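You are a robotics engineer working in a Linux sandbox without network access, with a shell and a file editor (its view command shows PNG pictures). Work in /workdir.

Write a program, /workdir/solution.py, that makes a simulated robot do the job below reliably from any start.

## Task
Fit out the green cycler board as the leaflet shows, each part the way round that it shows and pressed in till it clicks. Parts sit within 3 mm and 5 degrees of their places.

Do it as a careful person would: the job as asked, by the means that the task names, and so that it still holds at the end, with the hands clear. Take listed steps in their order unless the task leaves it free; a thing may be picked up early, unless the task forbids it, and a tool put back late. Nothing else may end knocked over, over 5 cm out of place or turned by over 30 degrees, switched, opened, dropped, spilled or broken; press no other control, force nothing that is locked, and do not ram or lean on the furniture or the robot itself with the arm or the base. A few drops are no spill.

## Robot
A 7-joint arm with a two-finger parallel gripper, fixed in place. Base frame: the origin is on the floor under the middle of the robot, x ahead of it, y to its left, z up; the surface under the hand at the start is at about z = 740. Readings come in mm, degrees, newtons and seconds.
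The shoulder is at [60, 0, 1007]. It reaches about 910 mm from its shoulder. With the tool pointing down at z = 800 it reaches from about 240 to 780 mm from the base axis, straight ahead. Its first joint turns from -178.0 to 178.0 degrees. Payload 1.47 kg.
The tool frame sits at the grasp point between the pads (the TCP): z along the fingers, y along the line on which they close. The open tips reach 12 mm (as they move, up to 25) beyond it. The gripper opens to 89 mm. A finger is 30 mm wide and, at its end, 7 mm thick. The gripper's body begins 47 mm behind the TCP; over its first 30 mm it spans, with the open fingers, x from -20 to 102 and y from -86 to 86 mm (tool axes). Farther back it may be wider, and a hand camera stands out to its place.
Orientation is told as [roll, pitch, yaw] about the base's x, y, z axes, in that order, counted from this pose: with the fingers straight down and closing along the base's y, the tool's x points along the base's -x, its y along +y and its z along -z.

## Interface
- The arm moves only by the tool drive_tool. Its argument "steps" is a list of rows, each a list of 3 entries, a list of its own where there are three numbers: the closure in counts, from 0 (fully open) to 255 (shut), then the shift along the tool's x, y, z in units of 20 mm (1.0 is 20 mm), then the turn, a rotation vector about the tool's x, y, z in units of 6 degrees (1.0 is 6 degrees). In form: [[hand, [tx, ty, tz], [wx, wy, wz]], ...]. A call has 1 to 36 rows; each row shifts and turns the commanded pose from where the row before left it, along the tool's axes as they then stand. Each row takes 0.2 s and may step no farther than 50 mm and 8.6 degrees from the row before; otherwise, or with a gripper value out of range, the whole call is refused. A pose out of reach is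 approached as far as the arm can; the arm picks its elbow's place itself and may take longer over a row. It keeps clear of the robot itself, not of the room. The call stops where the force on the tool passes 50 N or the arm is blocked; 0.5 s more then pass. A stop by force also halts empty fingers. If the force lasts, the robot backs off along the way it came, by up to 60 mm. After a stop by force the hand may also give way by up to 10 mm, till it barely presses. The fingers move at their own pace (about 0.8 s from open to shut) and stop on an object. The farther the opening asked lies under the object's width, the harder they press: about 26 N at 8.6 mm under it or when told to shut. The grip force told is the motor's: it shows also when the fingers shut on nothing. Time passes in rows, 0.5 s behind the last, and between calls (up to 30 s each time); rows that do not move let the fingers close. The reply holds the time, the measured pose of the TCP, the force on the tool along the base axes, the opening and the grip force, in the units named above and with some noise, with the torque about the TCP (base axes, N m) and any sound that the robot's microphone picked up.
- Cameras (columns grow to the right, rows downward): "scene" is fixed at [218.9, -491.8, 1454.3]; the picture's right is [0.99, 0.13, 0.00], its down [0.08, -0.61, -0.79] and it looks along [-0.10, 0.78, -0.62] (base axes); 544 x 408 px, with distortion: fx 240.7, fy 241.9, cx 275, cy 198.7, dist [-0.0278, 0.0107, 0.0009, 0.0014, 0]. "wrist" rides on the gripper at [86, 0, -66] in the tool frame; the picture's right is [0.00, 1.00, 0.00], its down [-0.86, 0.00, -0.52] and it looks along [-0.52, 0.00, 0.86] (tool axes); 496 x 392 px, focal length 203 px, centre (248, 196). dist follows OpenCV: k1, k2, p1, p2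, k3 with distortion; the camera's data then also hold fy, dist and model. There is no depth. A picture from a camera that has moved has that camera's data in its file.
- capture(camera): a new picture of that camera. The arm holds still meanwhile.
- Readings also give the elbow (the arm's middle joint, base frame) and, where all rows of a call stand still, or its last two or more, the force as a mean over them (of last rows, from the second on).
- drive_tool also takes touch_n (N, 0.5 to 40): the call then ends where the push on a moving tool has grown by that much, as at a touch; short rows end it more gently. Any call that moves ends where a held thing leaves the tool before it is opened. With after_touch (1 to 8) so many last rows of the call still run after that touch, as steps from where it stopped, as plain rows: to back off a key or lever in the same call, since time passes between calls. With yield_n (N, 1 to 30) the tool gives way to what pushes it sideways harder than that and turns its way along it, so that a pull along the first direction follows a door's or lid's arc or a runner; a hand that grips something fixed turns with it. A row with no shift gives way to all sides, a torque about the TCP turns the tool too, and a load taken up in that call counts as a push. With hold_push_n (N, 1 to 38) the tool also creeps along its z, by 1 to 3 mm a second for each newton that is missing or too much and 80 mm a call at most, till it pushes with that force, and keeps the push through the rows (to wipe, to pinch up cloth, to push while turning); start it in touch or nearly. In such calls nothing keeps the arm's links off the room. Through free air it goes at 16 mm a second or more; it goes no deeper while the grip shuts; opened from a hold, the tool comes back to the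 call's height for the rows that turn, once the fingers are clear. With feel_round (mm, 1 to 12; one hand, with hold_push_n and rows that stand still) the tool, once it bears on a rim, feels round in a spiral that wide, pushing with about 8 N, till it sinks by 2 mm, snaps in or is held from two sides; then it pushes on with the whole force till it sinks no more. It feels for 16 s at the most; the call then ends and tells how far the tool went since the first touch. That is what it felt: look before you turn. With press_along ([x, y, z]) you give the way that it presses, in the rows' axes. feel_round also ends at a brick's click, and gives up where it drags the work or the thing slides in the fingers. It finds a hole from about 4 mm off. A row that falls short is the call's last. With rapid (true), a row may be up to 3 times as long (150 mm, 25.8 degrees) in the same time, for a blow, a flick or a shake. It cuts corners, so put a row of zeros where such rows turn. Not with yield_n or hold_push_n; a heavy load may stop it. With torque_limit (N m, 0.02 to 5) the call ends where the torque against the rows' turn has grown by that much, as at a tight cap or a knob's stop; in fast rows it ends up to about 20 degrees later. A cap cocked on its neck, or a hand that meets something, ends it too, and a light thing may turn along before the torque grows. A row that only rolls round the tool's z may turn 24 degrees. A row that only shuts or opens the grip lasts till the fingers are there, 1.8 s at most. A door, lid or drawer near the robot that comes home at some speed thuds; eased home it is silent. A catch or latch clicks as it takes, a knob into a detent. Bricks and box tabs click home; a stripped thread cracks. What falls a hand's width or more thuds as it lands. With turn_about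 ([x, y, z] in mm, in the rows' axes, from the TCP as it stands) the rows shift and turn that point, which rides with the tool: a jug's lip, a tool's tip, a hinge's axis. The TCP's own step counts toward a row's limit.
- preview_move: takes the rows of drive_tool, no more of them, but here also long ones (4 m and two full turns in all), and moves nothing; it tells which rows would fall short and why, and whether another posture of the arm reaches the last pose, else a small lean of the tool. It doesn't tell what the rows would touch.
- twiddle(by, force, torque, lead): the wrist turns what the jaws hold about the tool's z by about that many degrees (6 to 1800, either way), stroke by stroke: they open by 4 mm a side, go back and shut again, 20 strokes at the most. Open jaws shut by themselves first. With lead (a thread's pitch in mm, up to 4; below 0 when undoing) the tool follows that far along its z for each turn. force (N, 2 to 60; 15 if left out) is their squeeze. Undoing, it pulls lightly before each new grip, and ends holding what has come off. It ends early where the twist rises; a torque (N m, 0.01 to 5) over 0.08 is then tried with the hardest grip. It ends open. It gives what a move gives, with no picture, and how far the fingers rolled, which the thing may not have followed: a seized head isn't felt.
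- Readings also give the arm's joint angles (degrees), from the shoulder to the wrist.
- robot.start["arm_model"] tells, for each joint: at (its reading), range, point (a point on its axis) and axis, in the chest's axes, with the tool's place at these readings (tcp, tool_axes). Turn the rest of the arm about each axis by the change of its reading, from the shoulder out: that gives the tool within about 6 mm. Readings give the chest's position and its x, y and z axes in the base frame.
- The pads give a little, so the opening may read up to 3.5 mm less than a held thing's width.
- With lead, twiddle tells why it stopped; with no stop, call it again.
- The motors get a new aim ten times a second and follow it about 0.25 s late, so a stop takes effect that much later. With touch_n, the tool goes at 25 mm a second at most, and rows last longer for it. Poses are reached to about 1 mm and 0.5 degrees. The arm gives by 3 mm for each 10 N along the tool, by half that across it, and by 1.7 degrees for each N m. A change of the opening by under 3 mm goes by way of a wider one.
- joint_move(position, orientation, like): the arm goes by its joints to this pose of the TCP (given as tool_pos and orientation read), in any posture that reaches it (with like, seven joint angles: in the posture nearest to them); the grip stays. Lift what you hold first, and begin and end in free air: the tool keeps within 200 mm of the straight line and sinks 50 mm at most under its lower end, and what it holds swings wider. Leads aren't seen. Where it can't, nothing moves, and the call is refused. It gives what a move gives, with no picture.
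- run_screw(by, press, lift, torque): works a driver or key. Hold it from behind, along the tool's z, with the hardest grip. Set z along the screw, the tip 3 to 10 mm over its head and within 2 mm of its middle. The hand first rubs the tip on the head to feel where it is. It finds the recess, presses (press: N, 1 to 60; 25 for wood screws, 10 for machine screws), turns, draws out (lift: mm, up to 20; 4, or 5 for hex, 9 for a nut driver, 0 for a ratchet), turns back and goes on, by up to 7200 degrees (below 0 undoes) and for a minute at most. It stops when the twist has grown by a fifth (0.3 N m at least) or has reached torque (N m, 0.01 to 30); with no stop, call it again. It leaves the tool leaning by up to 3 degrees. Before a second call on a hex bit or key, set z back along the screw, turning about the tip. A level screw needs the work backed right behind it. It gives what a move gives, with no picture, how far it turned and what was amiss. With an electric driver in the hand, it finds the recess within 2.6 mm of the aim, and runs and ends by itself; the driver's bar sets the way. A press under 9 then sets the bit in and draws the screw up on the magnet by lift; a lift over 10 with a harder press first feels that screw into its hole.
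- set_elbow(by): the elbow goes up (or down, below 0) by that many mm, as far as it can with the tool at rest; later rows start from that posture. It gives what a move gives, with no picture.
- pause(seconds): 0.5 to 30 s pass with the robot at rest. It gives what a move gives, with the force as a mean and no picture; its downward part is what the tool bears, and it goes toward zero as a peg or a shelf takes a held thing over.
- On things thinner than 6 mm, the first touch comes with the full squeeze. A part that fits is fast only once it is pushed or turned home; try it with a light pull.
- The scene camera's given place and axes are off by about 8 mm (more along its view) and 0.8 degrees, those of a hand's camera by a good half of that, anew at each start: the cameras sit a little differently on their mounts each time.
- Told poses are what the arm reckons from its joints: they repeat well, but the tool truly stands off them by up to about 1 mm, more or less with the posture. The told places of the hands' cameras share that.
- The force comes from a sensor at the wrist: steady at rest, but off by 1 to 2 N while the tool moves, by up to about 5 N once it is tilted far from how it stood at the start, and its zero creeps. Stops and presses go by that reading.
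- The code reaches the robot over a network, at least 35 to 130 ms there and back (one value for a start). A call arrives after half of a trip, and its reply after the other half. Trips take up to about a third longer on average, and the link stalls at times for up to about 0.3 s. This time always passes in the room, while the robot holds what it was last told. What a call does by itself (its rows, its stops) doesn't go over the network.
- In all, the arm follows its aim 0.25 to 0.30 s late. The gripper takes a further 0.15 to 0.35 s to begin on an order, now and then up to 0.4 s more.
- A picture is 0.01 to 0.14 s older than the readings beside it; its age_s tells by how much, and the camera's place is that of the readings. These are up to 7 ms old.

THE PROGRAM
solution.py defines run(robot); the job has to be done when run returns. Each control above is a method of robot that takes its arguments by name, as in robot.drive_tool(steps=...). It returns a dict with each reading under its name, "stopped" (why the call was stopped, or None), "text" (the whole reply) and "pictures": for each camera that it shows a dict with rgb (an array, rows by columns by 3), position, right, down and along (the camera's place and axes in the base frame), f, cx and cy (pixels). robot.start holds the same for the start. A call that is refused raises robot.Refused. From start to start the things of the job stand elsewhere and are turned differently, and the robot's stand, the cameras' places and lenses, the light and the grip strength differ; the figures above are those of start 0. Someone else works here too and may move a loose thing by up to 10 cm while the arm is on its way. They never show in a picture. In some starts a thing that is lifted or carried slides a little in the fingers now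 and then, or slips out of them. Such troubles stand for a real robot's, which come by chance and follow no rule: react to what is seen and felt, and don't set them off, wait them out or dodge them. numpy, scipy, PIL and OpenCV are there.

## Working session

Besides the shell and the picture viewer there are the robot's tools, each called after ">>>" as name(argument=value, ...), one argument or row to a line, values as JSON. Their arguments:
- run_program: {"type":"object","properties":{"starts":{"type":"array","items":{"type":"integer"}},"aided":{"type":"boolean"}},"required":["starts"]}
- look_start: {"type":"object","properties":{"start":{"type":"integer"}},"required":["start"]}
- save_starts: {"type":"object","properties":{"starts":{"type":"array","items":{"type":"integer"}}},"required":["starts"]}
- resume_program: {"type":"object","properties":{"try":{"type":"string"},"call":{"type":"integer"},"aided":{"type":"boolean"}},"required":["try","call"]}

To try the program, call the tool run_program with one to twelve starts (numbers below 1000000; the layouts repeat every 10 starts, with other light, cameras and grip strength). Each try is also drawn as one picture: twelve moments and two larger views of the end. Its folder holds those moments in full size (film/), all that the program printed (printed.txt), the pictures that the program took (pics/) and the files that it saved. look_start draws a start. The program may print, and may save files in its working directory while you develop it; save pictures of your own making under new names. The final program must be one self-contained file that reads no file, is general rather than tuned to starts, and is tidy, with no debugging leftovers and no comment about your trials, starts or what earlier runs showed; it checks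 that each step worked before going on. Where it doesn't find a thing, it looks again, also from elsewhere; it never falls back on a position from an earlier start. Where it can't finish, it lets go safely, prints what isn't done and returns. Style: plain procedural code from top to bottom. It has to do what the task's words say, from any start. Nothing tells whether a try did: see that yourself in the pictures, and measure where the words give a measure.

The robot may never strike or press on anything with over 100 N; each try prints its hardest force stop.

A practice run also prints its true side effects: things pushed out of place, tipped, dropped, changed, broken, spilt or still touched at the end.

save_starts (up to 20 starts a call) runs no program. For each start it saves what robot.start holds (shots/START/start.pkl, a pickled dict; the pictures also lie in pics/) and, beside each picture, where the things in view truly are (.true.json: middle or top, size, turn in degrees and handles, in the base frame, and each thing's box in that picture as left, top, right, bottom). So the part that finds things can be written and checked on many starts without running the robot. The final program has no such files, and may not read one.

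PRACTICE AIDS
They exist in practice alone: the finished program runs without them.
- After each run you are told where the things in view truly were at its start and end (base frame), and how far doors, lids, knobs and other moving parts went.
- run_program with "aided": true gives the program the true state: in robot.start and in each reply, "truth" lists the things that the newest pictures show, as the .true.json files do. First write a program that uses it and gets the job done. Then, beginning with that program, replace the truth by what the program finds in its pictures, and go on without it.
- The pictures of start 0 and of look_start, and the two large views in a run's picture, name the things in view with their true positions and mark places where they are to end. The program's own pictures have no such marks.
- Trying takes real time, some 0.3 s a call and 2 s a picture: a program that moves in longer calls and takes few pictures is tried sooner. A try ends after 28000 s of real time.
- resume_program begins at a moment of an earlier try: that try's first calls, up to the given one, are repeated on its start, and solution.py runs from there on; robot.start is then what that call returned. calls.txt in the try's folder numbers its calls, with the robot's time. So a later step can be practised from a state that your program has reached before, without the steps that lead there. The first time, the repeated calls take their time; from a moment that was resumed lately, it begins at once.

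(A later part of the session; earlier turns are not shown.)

View /workdir/runs/061_start93/film.png

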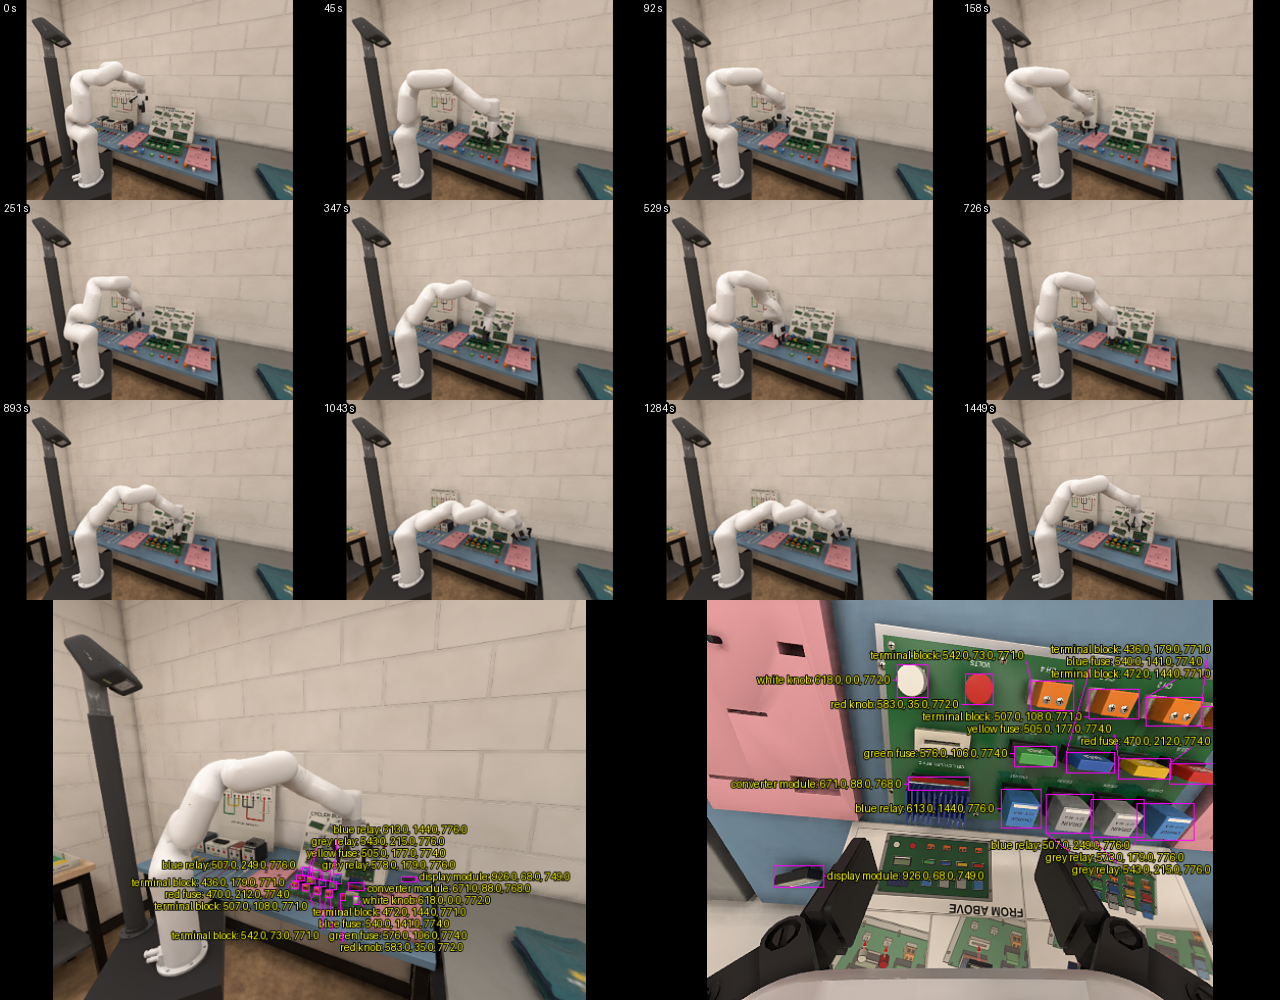

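View /workdir/runs/061_start91/film.png

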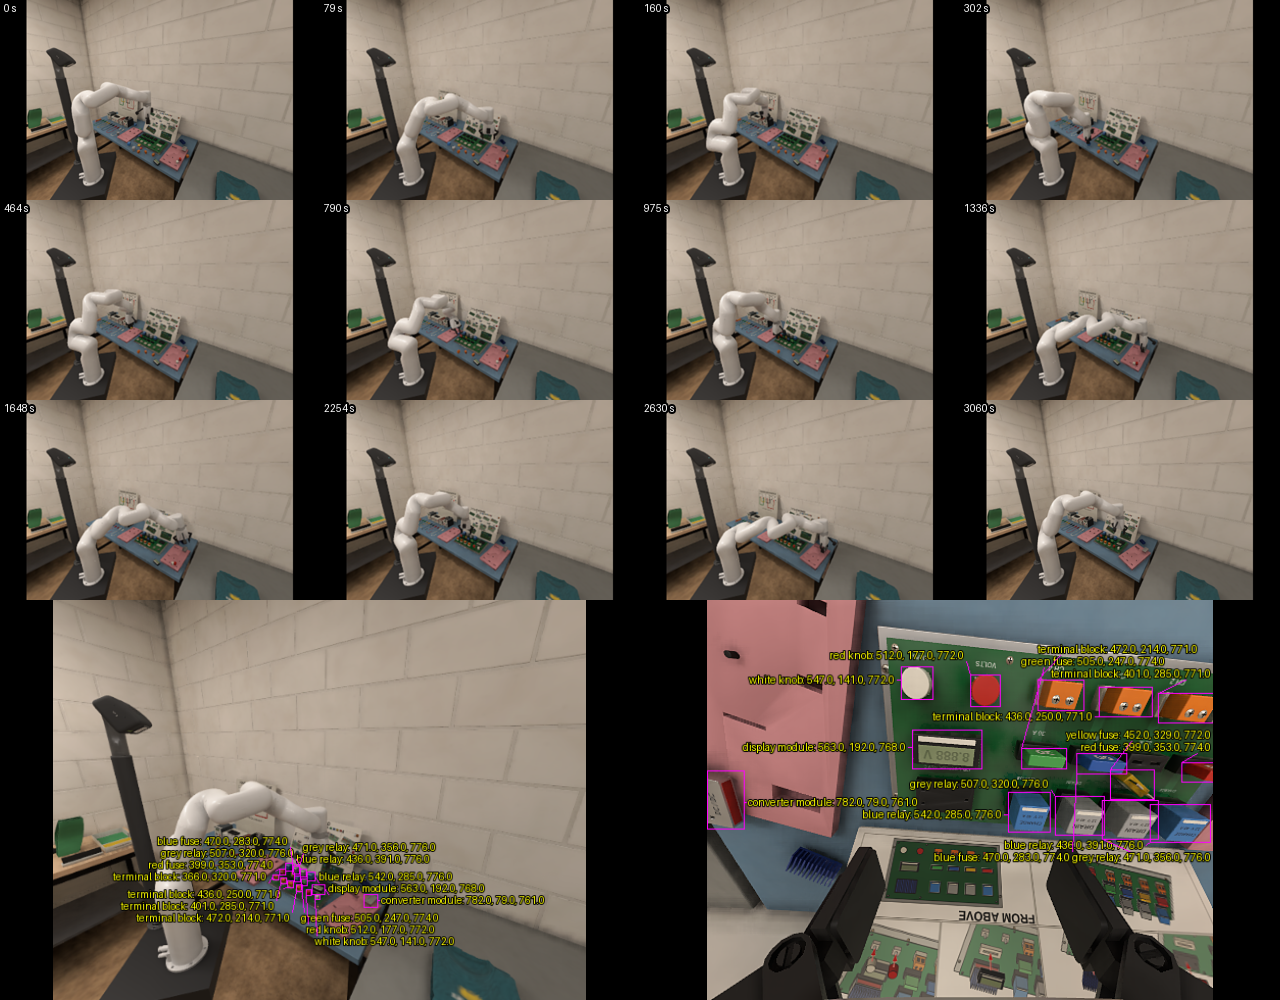

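```bash
cd /workdir; cat src/k_job.py
```

```text
# ---------------------------------------------------------------- the job

PUSH, MOST_JOLTS = 22, 8


def holds(plan):
    return plan.width - 4.5 < S.opening < plan.width + 2.5


def back_off(opening):
    """Lets go and draws the fingers out."""
    S.held, start = None, S.tool
    set_opening(opening)
    move(start, raised(start, 42), stride=12)


def lower():
    """Lowers what the hand holds until it rests on something."""
    move(shift(0, 0, S.board[2, 3] - S.tool[2, 3]) @ S.tool, stride=5, touch_n=4)


def ease(idle):
    """Gives way to the force on the tool until little of it is left."""
    for _ in range(3):
        force = S.force - idle
        if np.linalg.norm(force) > 4:
            move(shift(0.12 * (force + S.tool[:3, 2] * (force @ S.tool[:3, 2]))) @ S.tool, stride=2)


def overhang(part):
    """The shift that takes a part out from under the board's edge, where it may lie with a corner."""
    points, half = apply(inv(S.board) @ part.pose, part.shape.rim), BOARD.pieces[0].half[:2]
    axis = np.argmax(np.abs(points.mean(0)[:2]) - half)
    inside = half + 1.5 - np.abs(points[points[:, 2] < 14.5, :2])
    return S.board[:3, axis] * np.sign(points[:, axis].mean()) * min(inside[inside.min(1) > 0, axis].max(initial=0), 9)


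def still_there(part, plan):
    """Takes a last look at a part from over it. Whether it lies as it did, as far as that view can tell."""
    before, view = part.pose, stage(photograph())
    review(view)
    if not any(other is part for other in S.loose):
        return False
    if not track(part, view) and borne_out(part, view) != 0:
        part.sure, part.views = 0.6, [view]
        S.failures.append(plan.pick)
        return False
    if not part.shape.round and len(part.views) > 2 and not getattr(part, "checked", False):
        tracked, part.checked = part.pose, True
        refit(part, part.views)
        part.pose = tracked if same_pose(part.shape, tracked, part.pose, 2.5, 8) else part.pose
    return same_pose(part.shape, before, part.pose, 2, 5)


def allow_for_skew(part, plan, goal):
    """Tells from the opening how far a part that was taken askew has turned in between the fingers."""
    square = goal @ inv(plan.grip)
    poses = nudged(square, np.linspace(0, 1, 13)[:, None] * offset(square, part.pose))
    spans = np.ptp(apply(poses, part.shape.corners) @ goal[:3, 1], axis=1)
    best = np.abs(spans - S.opening).argmin()
    plan.grip, plan.width = inv(poses[best]) @ goal, spans[best]


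def burdened(idle):
    """Whether more hangs on the hand than a part."""
    return idle.force[2] - S.force[2] > 2.2 or np.linalg.norm(S.torque - idle.torque) > 0.2


def comes_free(part, plan, idle):
    """Lifts a gripped part. Whether it is clear of what it lay on. One that sticks in its holder is left to draw out under the holder's weight."""
    start, out, patience = S.tool, shift(overhang(part)), 80
    for goals in ([out @ raised(start, 1), out @ raised(start, 16)], [out @ raised(start, 28)]):
        if drive(rows_through(goals, 4) + still(4))["stopped"]:
            return False
        if burdened(idle) or out[:3, 3].any() or np.linalg.norm(S.torque - idle.torque) > 0.12: note("lifted", out[:3, 3].round(1), S.opening, (S.force - idle.force).round(1), "%.2f" % np.linalg.norm(S.torque - idle.torque))  #DEV
        while patience and holds(plan) and burdened(idle) and idle.force[2] - S.force[2] < 11:
            take_reading(S.robot.pause(seconds=5))
            patience -= 1
            if patience % 10 == 9: note("hang", S.force.round(1), S.opening)  #DEV
        if burdened(idle) or not holds(plan):
            return False
    return True


def holder_of(part):
    """The holder in whose foam a part has its pins, or None."""
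    for holder in S.holders:
        T = inv(holder) @ part.pose
        sunk = (np.abs(apply(T, part.shape.corners)) < HOLDER_EDGE - 4).all(1)
        if sunk.any() and T[2, 2] > 0.98 and not part.shape.round:
            return holder
    return None


def wedged(part):
    """Whether a part has its pins in a holder without sitting squarely on it. A hard grip would only jam it further."""
    if holder_of(part) is None:
        return False
    T = inv(holder_of(part)) @ part.pose
    return np.abs(T[:2, 0]).min() > 0.05 or (np.abs(apply(T, part.shape.corners)) > HOLDER_EDGE + 4)[:, :2].any()


def rattle(plan):
    """Works a part loose between slack fingers, which nudge it upward from either side in turn."""
    note("rattle")  #DEV
    set_opening(plan.width + 2.5)
    drive([[S.closure, [0, side, down], [0, 0, 0]] for side, down in ((0.2, -0.3), (-0.2, 0.3), (-0.2, -0.3), (0.2, 0.3)) * 27])


def handiest(part, tools, opening, prices):
    """The best of these poses of the hand at a part, for the arm and for the things round it; None if none will do."""
    costs = prices + crowding(room_for(placed(S.loose, part)), shift(0, 0, 2) @ tools, opening)
    costs = within_reach(tools, np.arange(len(tools)), costs)
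    return tools[np.argmin(costs)] if np.isfinite(costs.min()) else None


def pry(part, holder):
    """Pushes a part that sticks in a holder lengthwise toward the holder's middle with one finger, while the other pins the holder down."""
    T, length = inv(holder) @ part.pose, 2 * part.shape.body.half[0]
    between = T[:2, 3] - 8 * np.sign(T[:2, 0] @ T[:2, 3]) * T[:2, 0]
    over = holder @ shift(*between, HOLDER_EDGE[2] + 2) @ turn("z", np.degrees(np.arctan2(T[1, 0], T[0, 0])))
    tools = np.array([over @ turn("z", a) @ pose(FINGERS_DOWN) @ turn("y", lean) @ shift(0, 0, -fingertip(length + 20))
                      for a in (-90, 90) for lean in (-12, -6, 0, 6, 12)])
    goal = handiest(part, tools, length + 20, tilt_of(tools) / 20)
    aim_opening(length + 20)
    note("pry", None if goal is None else spot(goal))  #DEV
    if goal is not None and travel(shift(0, 0, part.shape.height + 12) @ goal):
        move(shift(0, 0, -6) @ goal, stride=2, touch_n=4)
        if alike(S.tool, goal, 4):
            for gap, rows in ((20, 8), (10, 20), (4, 20)):
                aim_opening(length + gap)
                drive(still(rows), hold_push_n=15)
                note("pinch", gap, S.opening, spot(S.tool, goal), S.force.round(1))  #DEV
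        aim_opening(length + 20)
        move(shift(0, 0, 5) @ S.tool)
        back_off(length + 20)
    part.sure, part.views = 0.6, []


def grasp(part, plan, goal, idle):
    """Shuts the fingers on a part and lifts it. Whether it is in the hand."""
    set_opening(0)
    if abs(S.opening - plan.width) > 1: note("shut", S.opening, plan.width, S.force.round(1))  #DEV
    if S.opening > plan.width + 1.5 and not plan.seated and not part.shape.round:
        allow_for_skew(part, plan, goal)
    if not holds(plan):
        return False
    S.held, plan.grip, start = part, plan.grip @ inv(goal) @ S.tool, S.tool
    S.load = inv(plan.grip)
    if comes_free(part, plan, idle):
        return True
    if holds(plan):
        move(raised(start, 1.5), stride=4)
    return False


def pick_up(part, plan):
    """Takes a part as planned. Whether it is in the hand."""
    before, tips = part.pose, apply(plan.pick, finger_points(plan.openings[0], 99))
    height = max(apply(before, part.shape.corners)[:, 2].max() + 12 - tips[:, 2].min(), 20)
    aim_opening(plan.openings[0])
    if not travel(raised(plan.pick, height)):
        S.failures.append(plan.pick)
        return False
    if not still_there(part, plan):
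        return False
    goal = shift(middle_of(part) - apply(before, part.shape.body.mid)) @ plan.pick if part.shape.round else part.pose @ inv(before) @ plan.pick
    move(raised(goal, height - 8))
    settle(raised(goal, height - 8), 0.5)
    drive(still(3))
    idle = SimpleNamespace(force=S.force, torque=S.torque)
    move(goal, stride=5, touch_n=6)
    if not alike(S.tool, goal, 1.5): note("down", show6(goal, S.tool), S.force.round(1))  #DEV
    if alike(S.tool, goal, 2.5) and part.tries < 3 and wedged(part):
        rattle(plan)
    elif alike(S.tool, goal, 2.5) and grasp(part, plan, goal, idle):
        return True
    else:
        S.failures.append(plan.pick)
    back_off(plan.openings[0])
    part.sure, part.views = 0.6, []
    return False


def hover_over(part, plan, height):
    """Brings the held part over its place and sees how it sits in the hand. Gives the view, or None if the part is not there."""
    if not travel(shift(0, 0, height) @ plan.target @ plan.grip) or not holds(plan):
        return None
    view = stage(photograph())
    plan.grips = fit_in_hand(part, view, plan.grip)
    plan.grip = plan.grips[0]
    return view


def set_down_at(part, plan):
    """Sets the held part down at a rest, and looks how it lies."""
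    taken = plan.grip
    if hover_over(part, plan, 22) is None:
        return False
    goal = plan.target @ plan.grip if angle_between(taken, plan.grip) < 15 else plan.target @ taken
    goal = shift(UP * (apply(plan.target, part.shape.corners)[:, 2].min() - apply(goal @ inv(plan.grip), part.shape.corners)[:, 2].min())) @ goal
    move(shift(0, 0, 7) @ goal, stride=10)
    move(shift(0, 0, -4) @ goal, stride=2, touch_n=3)
    note("set down", show6(goal, S.tool)[:3], S.force.round(1))  #DEV
    part.pose = set_down(part.shape, (S.tool @ inv(plan.grip))[None])[0]
    back_off(plan.openings[1])
    part.views, part.checked = [], True
    part.sure, part.lead = (1, 1) if track(part, stage(photograph())) else (0.6, 0)
    return True


def put_away(part, plan):
    """Sets down a held part that cannot go where it was to go, to be looked at anew."""
    part.pose, shape, others = S.tool @ inv(plan.grip), part.shape, [other for other in S.loose if other is not part]
    faces = steady_faces(shape)
    costs = awkwardness(np.array([resting_on(shape, face, S.board[:3, 3] + UP) @ plan.grip for face in faces]), np.full(len(faces), plan.width))
    for face in faces[np.argsort(costs)[:np.isfinite(costs).sum()]]:
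        rest = choose_rest(room_for(placed(others)), part, others, face, *[(plan.grip, plan.width)] * 2) if holds(plan) else None
        if rest is not None:
            plan.target, plan.openings = rest[0] @ inv(plan.grip), (0, rest[1])
            if set_down_at(part, plan):
                part.lead = 0
                return
    if holds(plan):
        over = aloft(pose(S.tool[:3, :3], min(S.rests, key=lambda rest: np.linalg.norm(rest - S.board[:3, 3]), default=on_board(0, -130))))
        if not travel(over):
            pass_through([aloft(S.tool), over])
        lower()
    part.pose = S.tool @ inv(plan.grip)
    back_off(min(plan.width + 12, OPENINGS[-1]))
    lose(part)


def feel_in(part, plan, goal):
    """Lowers the held part to its seat, feeling for the socket, and presses. Whether it clicked in."""
    entry, latched, over = part.shape.entry, S.latched, shift(0, 0, part.shape.entry + 4) @ goal
    move(shift(0, 0, 6) @ over, over, stride=8)
    settle(over)
    idle = S.force
    move(shift(0, 0, -1) @ goal, stride=2, touch_n=4)
    note("touch", spot(S.tool, goal) @ np.kron(np.eye(2), goal[:3, :3].T @ S.board[:3, :3]), S.force.round(1), S.latched - latched)  #DEV
    if S.latched <= latched and (S.tool - goal)[2, 3] > 1.5:
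        drive(still(10), hold_push_n=12, feel_round=4, press_along=(-UP @ S.tool[:3, :3]).tolist())
        note("felt", spot(S.tool, goal) @ np.kron(np.eye(2), goal[:3, :3].T @ S.board[:3, :3]), S.force.round(1), S.latched - latched)  #DEV
    if S.latched <= latched and (S.tool - goal)[2, 3] < entry - 1:
        move(shift(0, 0, -9 - (S.tool - goal)[2, 3]) @ S.tool, stride=1, touch_n=PUSH)
        note("pushed", spot(S.tool, goal) @ np.kron(np.eye(2), goal[:3, :3].T @ S.board[:3, :3]), S.force.round(1), S.latched - latched)  #DEV
    ease(idle)
    if S.latched > latched:
        return True
    move(shift(0, 0, entry + 10 - (S.tool - goal)[2, 3]) @ S.tool, stride=4)
    return False


def press_in(part, plan):
    """Puts the held part into its socket, trying in turn the two grips that its picture allows. Whether it went in."""
    taken, tried, room = plan.grip, [], room_for(placed(S.loose, part))
    for _ in range(2):
        plan.grip = taken
        view = hover_over(part, plan, part.shape.entry + 14)
        if view is None or len(plan.grips) < 2:
            break
        tried.append(min(plan.grips, key=lambda grip: sum(alike(grip, other, 2) for other in tried)))
        goal = board_here(view) @ inv(S.board) @ plan.target @ tried[-1]
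        if depths_in(room.fingers, goal[None], finger_points(plan.width, 4))[0, 0] < 2 and feel_in(part, plan, goal):
            return True
    return False


def standing(part, seat):
    """Looks how far a part stands over its seat; None if it is not in that seat the right way round."""
    view, shape = stage(photograph()), part.shape
    part.pose = board_here(view) @ inv(S.board) @ seat
    views = close_views([view], part)
    if not views:
        return None
    Ts = np.array([part.pose @ shift(0, 0, z) @ turn("z", a) for z in np.arange(0, shape.entry + 1, 1.5) for a in (0, 180)])
    S.held = part
    T = best_of(views, shape, Ts, 1, True)
    fit = judge(views, shape, refine(views, shape, T, [2, 2, 2], (T[0], stiffness((0.3, 0.3, 2), 0.6))))
    S.held = None
    note("standing", spot(fit.pose, part.pose)[[0, 1, 2, 5]], "c%.2f e%.2f" % (fit.colour, fit.edges))  #DEV
    keep_fit(view, fit)  #DEV
    return (fit.pose - part.pose)[2, 3] if fit.sure > 0.55 and same_pose(shape, part.pose, fit.pose, 15, 10) else None


def press_on(part, seat):
    """Presses on a part with the shut fingertips, held across it."""
    top = apply(seat, (0, 0, part.shape.height))
    tools = np.array([shift(top + UP * fingertip(0)) @ pose(S.board[:3, :3]) @ turn("z", a) @ pose(FINGERS_DOWN) for a in range(0, 360, 30)])
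    goal = handiest(part, tools, 0, np.abs(tools[:, :3, 0] @ S.board[:3, 0]))
    aim_opening(0)
    if goal is not None and travel(shift(0, 0, part.shape.entry + 8) @ goal):
        drive(still(3))
        move(shift(0, 0, -1) @ goal, stride=3, touch_n=4)
        move(shift(0, 0, -11 - (S.tool - goal)[2, 3]) @ S.tool, stride=1, touch_n=PUSH + 6)
        note("pressed on", spot(S.tool, goal), S.force.round(1), S.latched, len(S.fitted))  #DEV
        move(shift(0, 0, 20) @ S.tool, stride=10)
        back_off(60)


def make_fast(part, seat, latched):
    """Makes sure, by eye and by ear, that a part which stands in its socket is home: more must be latched than before."""
    height = standing(part, seat)
    for _ in range(2):
        if height is not None and (S.latched <= latched or height > 2.5):
            press_on(part, seat)
            height = standing(part, seat)
    if height is None or height > 2.5:
        part.sure, part.views = 0.6, []
        return False
    S.loose, S.jolts, part.pose = [other for other in S.loose if other is not part], 0, seat
    S.fitted.append(part)
    lay_ground()
    return True


def carry_out(part, plan, seat):
    """Makes one planned move. Whether the part is fitted after it."""
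    grips = S.grips[part.shape.name]
    plan.width, plan.grip = grips.widths[plan.number], grips.tools[plan.number]
    plan.target = plan.place @ inv(plan.grip)
    note("plan", part.shape.name, "%.1f" % plan.cost, "seat" if plan.seated else "rest", spot(part.pose), "tilt", tilt_of(plan.pick).round(), tilt_of(plan.place).round(), np.round(plan.openings, 1), "carry %.1f press %.1f" % (grips.carry[plan.number], grips.press[plan.number]))  #DEV
    if not pick_up(part, plan):
        return False
    latched = S.latched
    if plan.seated and press_in(part, plan):
        back_off(plan.openings[1])
        return make_fast(part, seat, latched)
    if plan.seated or not set_down_at(part, plan):
        S.failures += [plan.place] if holds(plan) else []
        put_away(part, plan)
    return False


def in_the_way(part, seat):
    """The loose parts that lie on the board near a seat."""
    return [other for other in S.loose if other is not part and (np.abs(apply(inv(S.board), middle_of(other))[:2]) < BOARD.pieces[0].half[:2] + 5).all()
            and np.linalg.norm((middle_of(other) - seat[:3, 3])[:2]) < 110 and other.tries < 4]


def fit_part(shape, seat):
    """Brings a part of this kind to its seat. Whether it is fitted."""
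    S.failures = []
    for _ in range(20):
        if S.traces or not any(part.shape is shape for part in S.loose):
            look_again(shape)
        choice = [part for part in S.loose if part.shape is shape]
        if not choice or min(part.tries for part in choice) > 12 or S.jolts >= MOST_JOLTS:
            return False
        part = min(choice, key=lambda part: (np.linalg.norm(middle_of(part) - seat[:3, 3]) > 40, part.tries // 3, -part.pose[2, 2]))
        mover = next(iter(in_the_way(part, seat)), part)
        mover.tries += 1
        if not examine(mover):
            continue
        if mover is part and part.tries < 7 and np.linalg.norm((part.pose - seat)[:2, 3]) < 2 and same_pose(shape, part.pose, seat, 14, 8):
            latched = S.latched
            press_on(part, seat)
            if make_fast(part, seat, latched - 1):
                return True
            continue
        if mover.tries in (4, 6, 8, 10) and holder_of(mover) is not None:
            pry(mover, holder_of(mover))
            continue
        home = seat if mover is part else S.board @ shift(next(at for kind, at in STEPS if kind is mover.shape))
        plan = plan_move(mover, home, [other for other in S.loose if other is not mover], mover is not part)
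        if plan is None:
            note("no plan", mover.shape.name, spot(mover.pose))  #DEV
            mover.sure = min(mover.sure, 0.7)
        elif carry_out(mover, plan, seat):
            return True
    return False


def is_taken(at):
    return any(np.linalg.norm(part.pose[:3, 3] - on_board(*at)) < 5 for part in S.fitted)


def is_fitted(shape):
    return any(part.shape is shape for part in S.fitted)


def check_board():
    """While fewer parts are latched than fitted: strikes off those that are no longer in their seats, and presses on the others."""
    views = [view for x in (-90, 0, 90) for view in looks_at(on_board(x, 0, 40), [(90, 25)], 180, 120)]
    exposed = [part for part in S.fitted if not (part.shape is CONVERTER and is_fitted(HEAT_SINK))]
    for part in [part for part in exposed if sum(gone(part, view) for view in views) > 1]:
        note("looks gone", part.shape.name)  #DEV
        if S.latched < len(S.fitted):
            lose(part)
    lay_ground()
    for part in exposed[::-1]:
        if S.latched < len(S.fitted) and is_taken(apply(inv(S.board), part.pose[:3, 3])) and S.jolts < MOST_JOLTS:
            press_on(part, part.pose)
    note("checked", len(S.fitted), S.latched)  #DEV


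def take_bearings(start):
    """Finds the board, the holders, the parts and the free places on the bench. Whether the board was found."""
    views = find_board(start)
    if views is None:
        return False
    views += survey(0)
    furnish(S.board, find_holders(views))
    views = [stage(view) for view in views]
    take_stock(views, BENCH, 0.55)
    S.clutter = map_clutter(views)
    S.rests = find_rests(views)
    lay_ground()
    note("stock", len(S.loose), len(S.rests), show6(np.eye(4), S.mount))  #DEV
    return True


def fit_out():
    """Goes through the leaflet's steps, and once more through those that are left."""
    for _ in range(2):
        for part in S.loose:
            part.tries = 0
        for shape, at in STEPS:
            if not is_taken(at) and (shape is not HEAT_SINK or is_fitted(CONVERTER)) and S.jolts < MOST_JOLTS:
                note("==== step", [a for _, a in STEPS].index(at), shape.name)  #DEV
                fit_part(shape, S.board @ shift(at))
        check_board()
        if len(S.fitted) == len(STEPS):
            return


def run(robot):
    vars(S).update(robot=robot, arm=read_arm(robot.start), bias=np.zeros(3), pictures=0, closure=0, latched=0, jolts=0, mount=np.eye(4), tint=np.zeros(3),
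                   held=None, loose=[], fitted=[], mistakes=[], traces=[], failures=[], grips={}, clutter=np.zeros(MAP_SIZE, np.float32))
    take_reading(robot.start)
    try:
        if not take_bearings(robot.start):
            print("Not done: the board was not found, so no part is fitted.")
            return
        fit_out()
    except (robot.Refused, ValueError) as trouble:
        import traceback; note(traceback.format_exc())  #DEV
        print(f"Stopped early: {trouble}")
        if S.held:
            lower()
            back_off(min(S.opening + 12, OPENINGS[-1]))
    move(aloft(S.tool))
    for shape, at in STEPS:
        if not is_taken(at):
            print(f"Not done: the {shape.name} at x = {at[0]}, y = {at[1]} mm on the board.")
    finish()  #DEV
```

```bash
cd /workdir; cat src/j_grips.py src/d_parts.py
```

```text
# ---------------------------------------------------------------- choosing grips

GAPS = ((5.0, 0.0), (2.5, 0.8))
SETTING_DOWN = 3.0
FACES = np.array([turn("x", 0), turn("x", -90), turn("x", 90), turn("y", 90), turn("y", -90), turn("x", 180)])


def grips_of(shape):
    """The ways to hold a part: the tool's pose in the part's frame, the width that it closes on, a number that is shared by grips
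    with the same direction, and how poor the hold is for carrying and for pressing."""
    body, rows = shape.body, []
    pins = [b for b in shape.solids[1:] if b.half[0] > 3.5 and b.mid[1] == 0]
    for k in (0,) + (() if shape.round else (1,)) + ((2,) if pins or shape.round else ()):
        side, up = np.delete(np.eye(3), k, 0)
        width, middle = 2 * body.half[k] + shape.pins * (k == 2), body.mid - UP * shape.pins / 2 * (k == 2)
        barrel = shape.round and k == 0
        along, high = np.meshgrid(spread(3 if barrel else body.half @ side, 1), spread(body.half @ up, 1))
        face = along.reshape(-1, 1) * side + high.reshape(-1, 1) * up
        face = face[np.hypot(face[:, 0], face[:, 1]) < body.half[0]] if shape.round else face
        for angle, hand in itertools.product(range(0, 360, 10), (1, -1)):
            z, y = np.sin(np.radians(angle)) * side - np.cos(np.radians(angle)) * up, hand * np.eye(3)[k]
            R = np.stack([np.cross(y, z), y, z], 1)
            reach = body.half[0] if shape.round and k == 2 else np.abs(z) @ body.half
            for tip, aside in itertools.product(np.arange(3.5 - reach, min(reach + 8, 33 - reach), 1.25), range(-24, 25, 4)):
                under = face[(face @ z < tip - 0.5) & (np.abs(face @ R[:, 0] - aside) < 14.5)]
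                firm = np.sqrt(len(under) * (2 if barrel else 1))
                if firm > 4.5 and (k < 2 or not pins or any(b.mid @ z < tip - 1.5 and abs(b.mid @ R[:, 0] - aside) < 13 for b in pins)):
                    lever = abs(under.mean(0) @ side) * (3 if barrel else 1)
                    carry = (9 / firm) ** 2 + np.linalg.norm(under.mean(0)) / 40 + abs(aside) / 60 + width / 150 + 1.5 * (k == 2)
                    press = carry + (12 / firm) ** 2 + (lever / (0.3 * firm)) ** 2 if k < 2 else np.inf
                    rows.append((pose(R, middle + R @ (aside, 0, tip - fingertip(width))), width, 1000 * k + 2 * angle + hand + 1, carry, press))
    return SimpleNamespace(**dict(zip(("tools", "widths", "ways", "carry", "press"), map(np.array, zip(*rows)))))


def tilt_of(tools):
    return np.degrees(np.arccos((-tools[..., 2, 2]).clip(-1, 1)))


def way_out(tools):
    """The direction in which the fingers leave a part: as near to straight up as they can slide along its faces."""
    return unit(UP - tools[..., :3, 1] * tools[..., 2:3, 1])


def raised(tools, by):
    tools = tools.copy()
    tools[..., :3, 3] += by * way_out(tools)
    return tools


def awkwardness(tools, widths):
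    """The least that these poses of the hand cost on open ground: more the more they lean, infinite where they would meet that ground."""
    costs = (tilt_of(tools) / 55) ** 2 + (np.degrees(np.arcsin(np.abs(tools[:, 2, 1]).clip(0, 1))) / 35) ** 2
    for width in np.unique(widths):
        for points, margin in ((finger_points(width, 99), 0.8), (body_points(width + 10), 5)):
            outer = points[ConvexHull(points).vertices]
            costs[(widths == width) & ((tools[:, 2, :3] @ outer.T).min(1) + tools[:, 2, 3] < S.board[2, 3] + margin)] = np.inf
    return np.where(tilt_of(tools) < 66, costs, np.inf)


def within_reach(tools, ways, costs):
    """The costs, raised by the arm's strain, and infinite for each direction of grip that it cannot take up with something to spare."""
    ways = ways * 100 + (np.linalg.norm(tools[:, :2, 3], axis=1).clip(740, 1100) - 740) // 6
    usable = np.flatnonzero(np.isfinite(costs))
    kinds, first = np.unique(ways[usable], return_index=True)
    if len(kinds) == 0:
        return costs
    far = raised(tools[usable[first]], 30)
    far[:, :2, 3] += 6 * unit(far[:, :2, 3])
    joints, good = postures(far)
    strains = np.where(good & (arm_depths(joints) < -30), strain(joints, far), np.inf)
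    return costs + strains[np.searchsorted(kinds, ways).clip(0, len(kinds) - 1)]


def squeeze_in(room, tools, widths, spans):
    """What it costs to bring the fingers to these poses among the things in the room, and how wide they open there.
    They must clear a span, and close to a width."""
    costs, openings = np.full(len(tools), np.inf), np.zeros(len(tools))
    for width, span in np.unique(np.column_stack([widths, np.maximum(widths, np.ceil(spans - 0.3))]), axis=0):
        some = np.flatnonzero((widths == width) & (np.maximum(widths, np.ceil(spans - 0.3)) == span))
        some = some[depths_in(room.fingers, tools[some], finger_points(span + 3, 16))[:, 0] < 0]
        shut = crowding(room, tools[some], width)
        some, shut = some[np.isfinite(shut)], shut[np.isfinite(shut)]
        for gap, price in GAPS if len(some) and span < 80 else ():
            cost = np.maximum(shut, crowding(room, tools[some], span + 2 * gap)) + price
            askew = np.isfinite(cost) & (np.abs(tools[some, 2, 1]) > 0.08)
            for back in (8, 18, 35) if askew.any() else ():
                cost[askew] = np.maximum(cost[askew], crowding(room, raised(tools[some[askew]], back), span + 2 * gap, 5))
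            better = cost < costs[some]
            costs[some[better]], openings[some[better]] = cost[better], span + 2 * gap
    for failed in S.failures:
        costs += 2.5 * ((angle_between(tools, failed) < 17) & (np.linalg.norm((tools - failed)[:, :3, 3], axis=1) < 25))
    return costs, openings


def cheapest(room, least, widths, *ends):
    """Gives the cost, the number and the openings of the grips that fit in at each end (tool poses and spans), cheapest first."""
    order, pool = np.argsort(least)[:np.isfinite(least).sum()], []
    for first in range(0, len(order), 150):
        some = order[first:first + 150]
        while pool and pool[0][0] <= least[some[0]] + 0.15:
            yield heapq.heappop(pool)
        costs, openings = least[some], np.zeros((len(some), len(ends)))
        for n, (tools, spans) in enumerate(ends):
            alive = np.isfinite(costs)
            cost, openings[alive, n] = squeeze_in(room, tools[some[alive]], widths[some[alive]], spans[some[alive]])
            costs[alive] += cost
        for cost, number, opening in zip(costs, some, openings):
            if np.isfinite(cost):
                heapq.heappush(pool, (cost, number, tuple(opening)))
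    yield from sorted(pool)


def options(grips, poses, prices):
    """The grips that are possible on open ground for a part at any of these poses, with the least that each costs."""
    parts = []
    for n, T in enumerate(poses):
        some = np.flatnonzero(np.isfinite(prices) & (grips.tools[:, :3, 2] @ T[2, :3] < -0.4))
        tools = T @ grips.tools[some]
        least = awkwardness(tools, grips.widths[some]) + prices[some]
        parts.append([column[np.isfinite(least)] for column in (tools, some, grips.ways[some] + 10000 * n, least, np.full(len(some), n))])
    tools, numbers, ways, least, which = map(np.concatenate, zip(*parts))
    return SimpleNamespace(tools=tools, numbers=numbers, least=within_reach(tools, ways, least), which=which, widths=grips.widths[numbers])


def pick_options(part, grips, skews):
    """The grips on a part where it lies. A part that is taken askew is held by two edges, or turns in between the fingers."""
    shape, middle, T = part.shape, shift(middle_of(part)), part.pose
    poses, prices = [middle @ turn("z", skew) @ inv(middle) @ T for skew in skews], [(skew / 13) ** 2 + 0.7 * (skew != 0) for skew in skews]
    if shape.round and abs(T[2, 2]) > 0.9:
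        poses, prices = [T @ turn("z", a) for a in range(0, 180, 15)], np.zeros(12)
    elif shape.round:
        poses = [U @ turn("z", np.degrees(np.arctan2(-T[2, 0], T[2, 1]))) for U in poses]
    found = options(grips, poses, 0 * grips.carry)
    found.least += np.array(prices)[found.which]
    across = np.einsum("nj,nkj->nk", found.tools[:, :3, 1], apply(T, shape.corners if not shape.round else shape.rim)[None] - found.tools[:, None, :3, 3])
    found.spans = 2 * np.abs(across).max(1)
    return found


def steady_faces(shape):
    return FACES[1:3] if shape.name.endswith("fuse") else FACES[[0, 1, 5]] if shape.round else FACES


def resting_on(shape, face, place, yaw=0.0):
    """The pose of a part that lies on one of its faces at a place."""
    T = turn("z", yaw) @ face @ shift(-shape.body.mid)
    return shift(place - UP * apply(T, shape.corners)[:, 2].min()) @ T


def straight_in(room, picks, seats):
    """The best move that takes a part to its seat in one grip."""
    order = np.lexsort((seats.least, seats.numbers))
    first, last = (np.searchsorted(seats.numbers[order], picks.numbers, side) for side in ("left", "right"))
    one = np.concatenate([np.flatnonzero(first + k < last) for k in range(6)])
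    two = order[np.concatenate([first[first + k < last] + k for k in range(6)])]
    for cost, n, openings in cheapest(room, picks.least[one] + seats.least[two], picks.widths[one], (picks.tools[one], picks.spans[one]), (seats.tools[two], picks.widths[one])):
        return SimpleNamespace(cost=cost, pick=picks.tools[one[n]], number=picks.numbers[one[n]], openings=openings, place=shift(0, 0, 2) @ seats.tools[two[n]], seated=True)
    return None


def by_way_of_rest(room, part, others, picks, seats, limit):
    """The best move that sets a part down, in the open, in such a way that it can be taken from there to its seat."""
    shape, grips = part.shape, S.grips[part.shape.name]
    faces = steady_faces(shape)
    lying = [awkwardness(resting_on(shape, face, S.board[:3, 3]) @ grips.tools, grips.widths) for face in faces]
    onward, empty = [], room_for([])
    for flat in lying:
        cost, n, _ = next(cheapest(empty, seats.least + flat[seats.numbers], seats.widths, (seats.tools, seats.widths)), (np.inf, 0, ()))
        onward.append((cost, seats.numbers[n]))
    onward = [min([direct] + [(SETTING_DOWN + (flat + other + grips.carry).min() + further[0], (flat + other + grips.carry).argmin())
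                              for other, further in zip(lying, onward)]) for flat, direct in zip(lying, onward)]
    totals = np.array([flat + cost for flat, (cost, _) in zip(lying, onward)])
    least = picks.least + (SETTING_DOWN + grips.carry + totals.min(0))[picks.numbers]
    for cost, n, openings in itertools.islice(cheapest(room, np.where(least < limit, least, np.inf), picks.widths, (picks.tools, picks.spans)), 0, 60, 12):
        face = totals[:, picks.numbers[n]].argmin()
        rest = choose_rest(room, part, others, faces[face], *((grips.tools[k], grips.widths[k]) for k in (picks.numbers[n], onward[face][1])))
        if rest is not None and cost < limit:
            return SimpleNamespace(cost=cost, pick=picks.tools[n], number=picks.numbers[n], openings=(openings[0], rest[1]), place=rest[0], seated=False)
    return None


def choose_rest(room, part, others, face, *grips):
    """Where to set a part down in the first of two grips so that the second can follow: the tool's pose and its opening."""
    clear = np.linalg.norm(part.shape.body.half) + 12
    places = [place for place in S.rests if all(np.linalg.norm((place - middle_of(other))[:2]) > clear + np.linalg.norm(other.shape.body.half) for other in others)]
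    if not places:
        return None
    poses = np.array([resting_on(part.shape, face, place, yaw + 15) for place in places for yaw in range(0, 360, 30)])
    (first, width), (second, next_width) = ((poses @ tool, np.full(len(poses), across)) for tool, across in grips)
    least = (np.linalg.norm(poses[:, :2, 3] - S.board[:2, 3], axis=1) + np.linalg.norm(poses[:, :2, 3] - middle_of(part)[:2], axis=1)) / 1500
    least = least + np.abs(np.linalg.norm(poses[:, :2, 3], axis=1) - 540) / 400 + squeeze_in(room, second, next_width, next_width)[0]
    for tools in (first, second):
        least = within_reach(tools, np.arange(len(poses)), least)
    for _, n, openings in cheapest(room, least, width, (first, width)):
        return first[n], openings[0]
    return None


def plan_move(part, seat, others, aside=False):
    """The best next move of a part: straight into its seat, or else (or to put it aside) to a rest."""
    shape, room = part.shape, room_for(placed(others))
    if shape.name not in S.grips:
        S.grips[shape.name] = grips_of(shape)
    grips, best = S.grips[shape.name], None
    seats = options(grips, [shift(0, 0, -2) @ seat @ turn("z", a) for a in shape.fits], grips.press)
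    seats.least += (tilt_of(seats.tools) / 45) ** 2
    for skews, enough in (((0,), 5.5), ((-24, -12, 12, 24), 0)):
        picks = pick_options(part, grips, skews)
        plan = None if aside or skews[0] else straight_in(room, picks, seats)
        best = plan if best is None or (plan is not None and plan.cost < best.cost) else best
        if best is None or best.cost > SETTING_DOWN + 1.5:
            best = by_way_of_rest(room, part, others, picks, seats, np.inf if best is None else best.cost) or best
        if best is not None and (best.cost < enough or (not best.seated and squeeze_in(room, best.pick[None], *[grips.widths[[best.number]]] * 2)[0][0] < 1)):
            break
    return best


# ---------------------------------------------------------------- the parts

def relay(paint):
    return [box(0, 0, 26.7, 26.7, 0, 25.8, paint), box(0, -10.5, 22.4, 3.4, 25.8, 25.8, "white"), box(0, 3.5, 19, 3.5, 25.8, 25.8, "dark print"),
            box(8, -3, 1.2, 6.5, -10, 0, "brass"), box(-8, -3, 1.2, 6.5, -10, 0, "brass"), box(0, 9, 6.5, 1.2, -10, 0, "brass")]


def fuse(paint):
    return ([box(0, 0, 28.8, 8.8, 0, 20.9, paint)] + [box(0, y, 14, 0, 8, 18, "light print") for y in (-4.4, 4.4)]
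            + [box(x, 0, 8, 1.6, -11, 0, "steel") for x in (-8.4, 8.4)])


def terminal_block():
    return ([box(0, 0, 21.7, 16.7, 0, 17.8, "orange"), box(0, 0, 18, 7, -8, 0, "orange")]
            + [box(x, -8.35, 6, 0, 5, 13, "black") for x in (-5, 5)] + [disc(x, 3, 5.6, 17.8, 17.8, "steel") for x in (-5, 5)])


def converter():
    return ([box(0, 0, 57.8, 35.8, 0, 13, "steel"), box(0, -17.9, 52, 0, 1.5, 11, "red"), box(0, -8.7, 27, 5.5, 13, 13, "dark print")]
            + [box(x, 0, 4.3, 4.3, 13, 13, "black") for x in (-20, 20)] + [box(x, y, 2, 2, -7, 0, "brass") for x, y in ((-22, 0), (22, 8), (22, -8))])


def heat_sink():
    return ([box(0, 0, 56, 34, 0, 16, "navy")] + [box(x, 0, 3.6, 3.6, -7, 0, "navy") for x in (-20, 20)]
            + [box(4.95 * (k + 0.5), 0, 1.6, 6, 16, 16, "navy") for k in range(-5, 5)]
            + [box(4.95 * (k + 0.5), 0, 1.6, 32, 16, 16, "light print") for k in range(-5, 5)])


def display():
    return [box(0, 0, 55.8, 25.8, 0, 14, "black"), box(0, 3.1, 48, 15.6, 14, 14, "screen"), box(0, -9.3, 48, 4.5, 14, 14, "white"),
            box(0, 0, 32, 2.5, -7, 0, "brass")]


def knob(paint):
    return [disc(0, 0, 19.8, 0, 17, paint), disc(0, 0, 6, 0, 0, "black")]


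def marks_of(pieces, skin):
    """For each paint that stands out on a face: that paint, its skin samples, and the plain ones next to them."""
    paints, marks = np.array([b.paint if is_mark(b) else "" for b in pieces])[skin[:, 8].astype(int)], []
    for paint, face in sorted(set(zip(paints, skin[:, 7]))):
        mark = (paints == paint) & (skin[:, 7] == face)
        if paint not in ("", pieces[0].paint):
            near = np.linalg.norm(skin[:, None, :3] - skin[mark, :3], axis=2).min(1) < 4
            marks.append((paint, mark, near & (paints == "") & (skin[:, 7] == face)))
    return marks


def part_model(name, pieces, fits):
    """fits: the turns about its axis, in degrees, that leave a part looking the same."""
    body, low = pieces[0], min(b.mid[2] - b.half[2] for b in pieces)
    shape = model(pieces, name=name, fits=fits, body=body, paint=body.paint, pins=-low, height=2 * body.half[2], round=body.kind == "round")
    shape.entry = 11 if shape.round else shape.pins
    shape.skins = [skin_samples(pieces, step) for step in (np.sqrt(np.prod(body.half) ** (2 / 3) / 9), 1.7)]
    shape.marks = marks_of(pieces, shape.skins[1])
    edges = edge_samples(shape.solids, 6)
    shape.rim = np.float32(edges[edges[:, 12] == 0, :3])
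    return shape


BLUE_RELAY, GREY_RELAY = (part_model(f"{name} relay", relay(paint), (0,)) for name, paint in (("blue", "sky"), ("grey", "grey")))
FUSES = [part_model(f"{paint} fuse", fuse(paint), (0, 180)) for paint in ("red", "yellow", "blue", "green")]
TERMINAL = part_model("terminal block", terminal_block(), (0,))
CONVERTER = part_model("converter", converter(), (0,))
HEAT_SINK = part_model("heat sink", heat_sink(), (0, 180))
DISPLAY = part_model("display", display(), (0,))
KNOBS = [part_model(f"{paint} knob", knob(paint), tuple(range(0, 360, 30))) for paint in ("red", "white")]

KINDS = [BLUE_RELAY, TERMINAL, HEAT_SINK, KNOBS[0], *FUSES, DISPLAY, GREY_RELAY, CONVERTER, KNOBS[1]]

# The leaflet's steps in their order: each part with its place on the board.
STEPS = ([(shape, (x, 45, 28)) for shape, x in zip((BLUE_RELAY, GREY_RELAY, GREY_RELAY, BLUE_RELAY), COLUMNS)]
         + [(shape, (x, -8, 28.7)) for shape, x in zip(FUSES, COLUMNS)]
         + [(TERMINAL, (x, -55, 26.4)) for x in COLUMNS]
         + [(CONVERTER, (105, 47, 24.8)), (HEAT_SINK, (105, 47, 37.9)), (DISPLAY, (105, -6, 25))]
         + [(shape, (x, -53, 24)) for shape, x in zip(KNOBS, (80, 130))])

HOLDER = model([box(0, 0, 160, 240, 0, 17, "foam")], 4)
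HOLDER_EDGE = HOLDER.corners.max(0)

# What stands fixed round the board, in the board's frame: the leaflet, the wall, the row of instruments and the poster behind them.
BACKDROP = [(model([box(0, 75, 422, 153, 0, 320, None)], 99), shift(0, 108.5, 1) @ turn("x", -33)),
            (model([box(0, 50, 1300, 100, 0, 480, None)], 99), shift(0, 301)),
            (model([box(-130, 50, 260, 100, 0, 110, None)], 99), shift(-421, 66)),
            (model([box(-130, 38, 260, 76, 0, 400, None)], 99), shift(-421, 226))]
BENCH = ((-492, 396), (-190, 298))
BENCH_HEIGHT = 740
```

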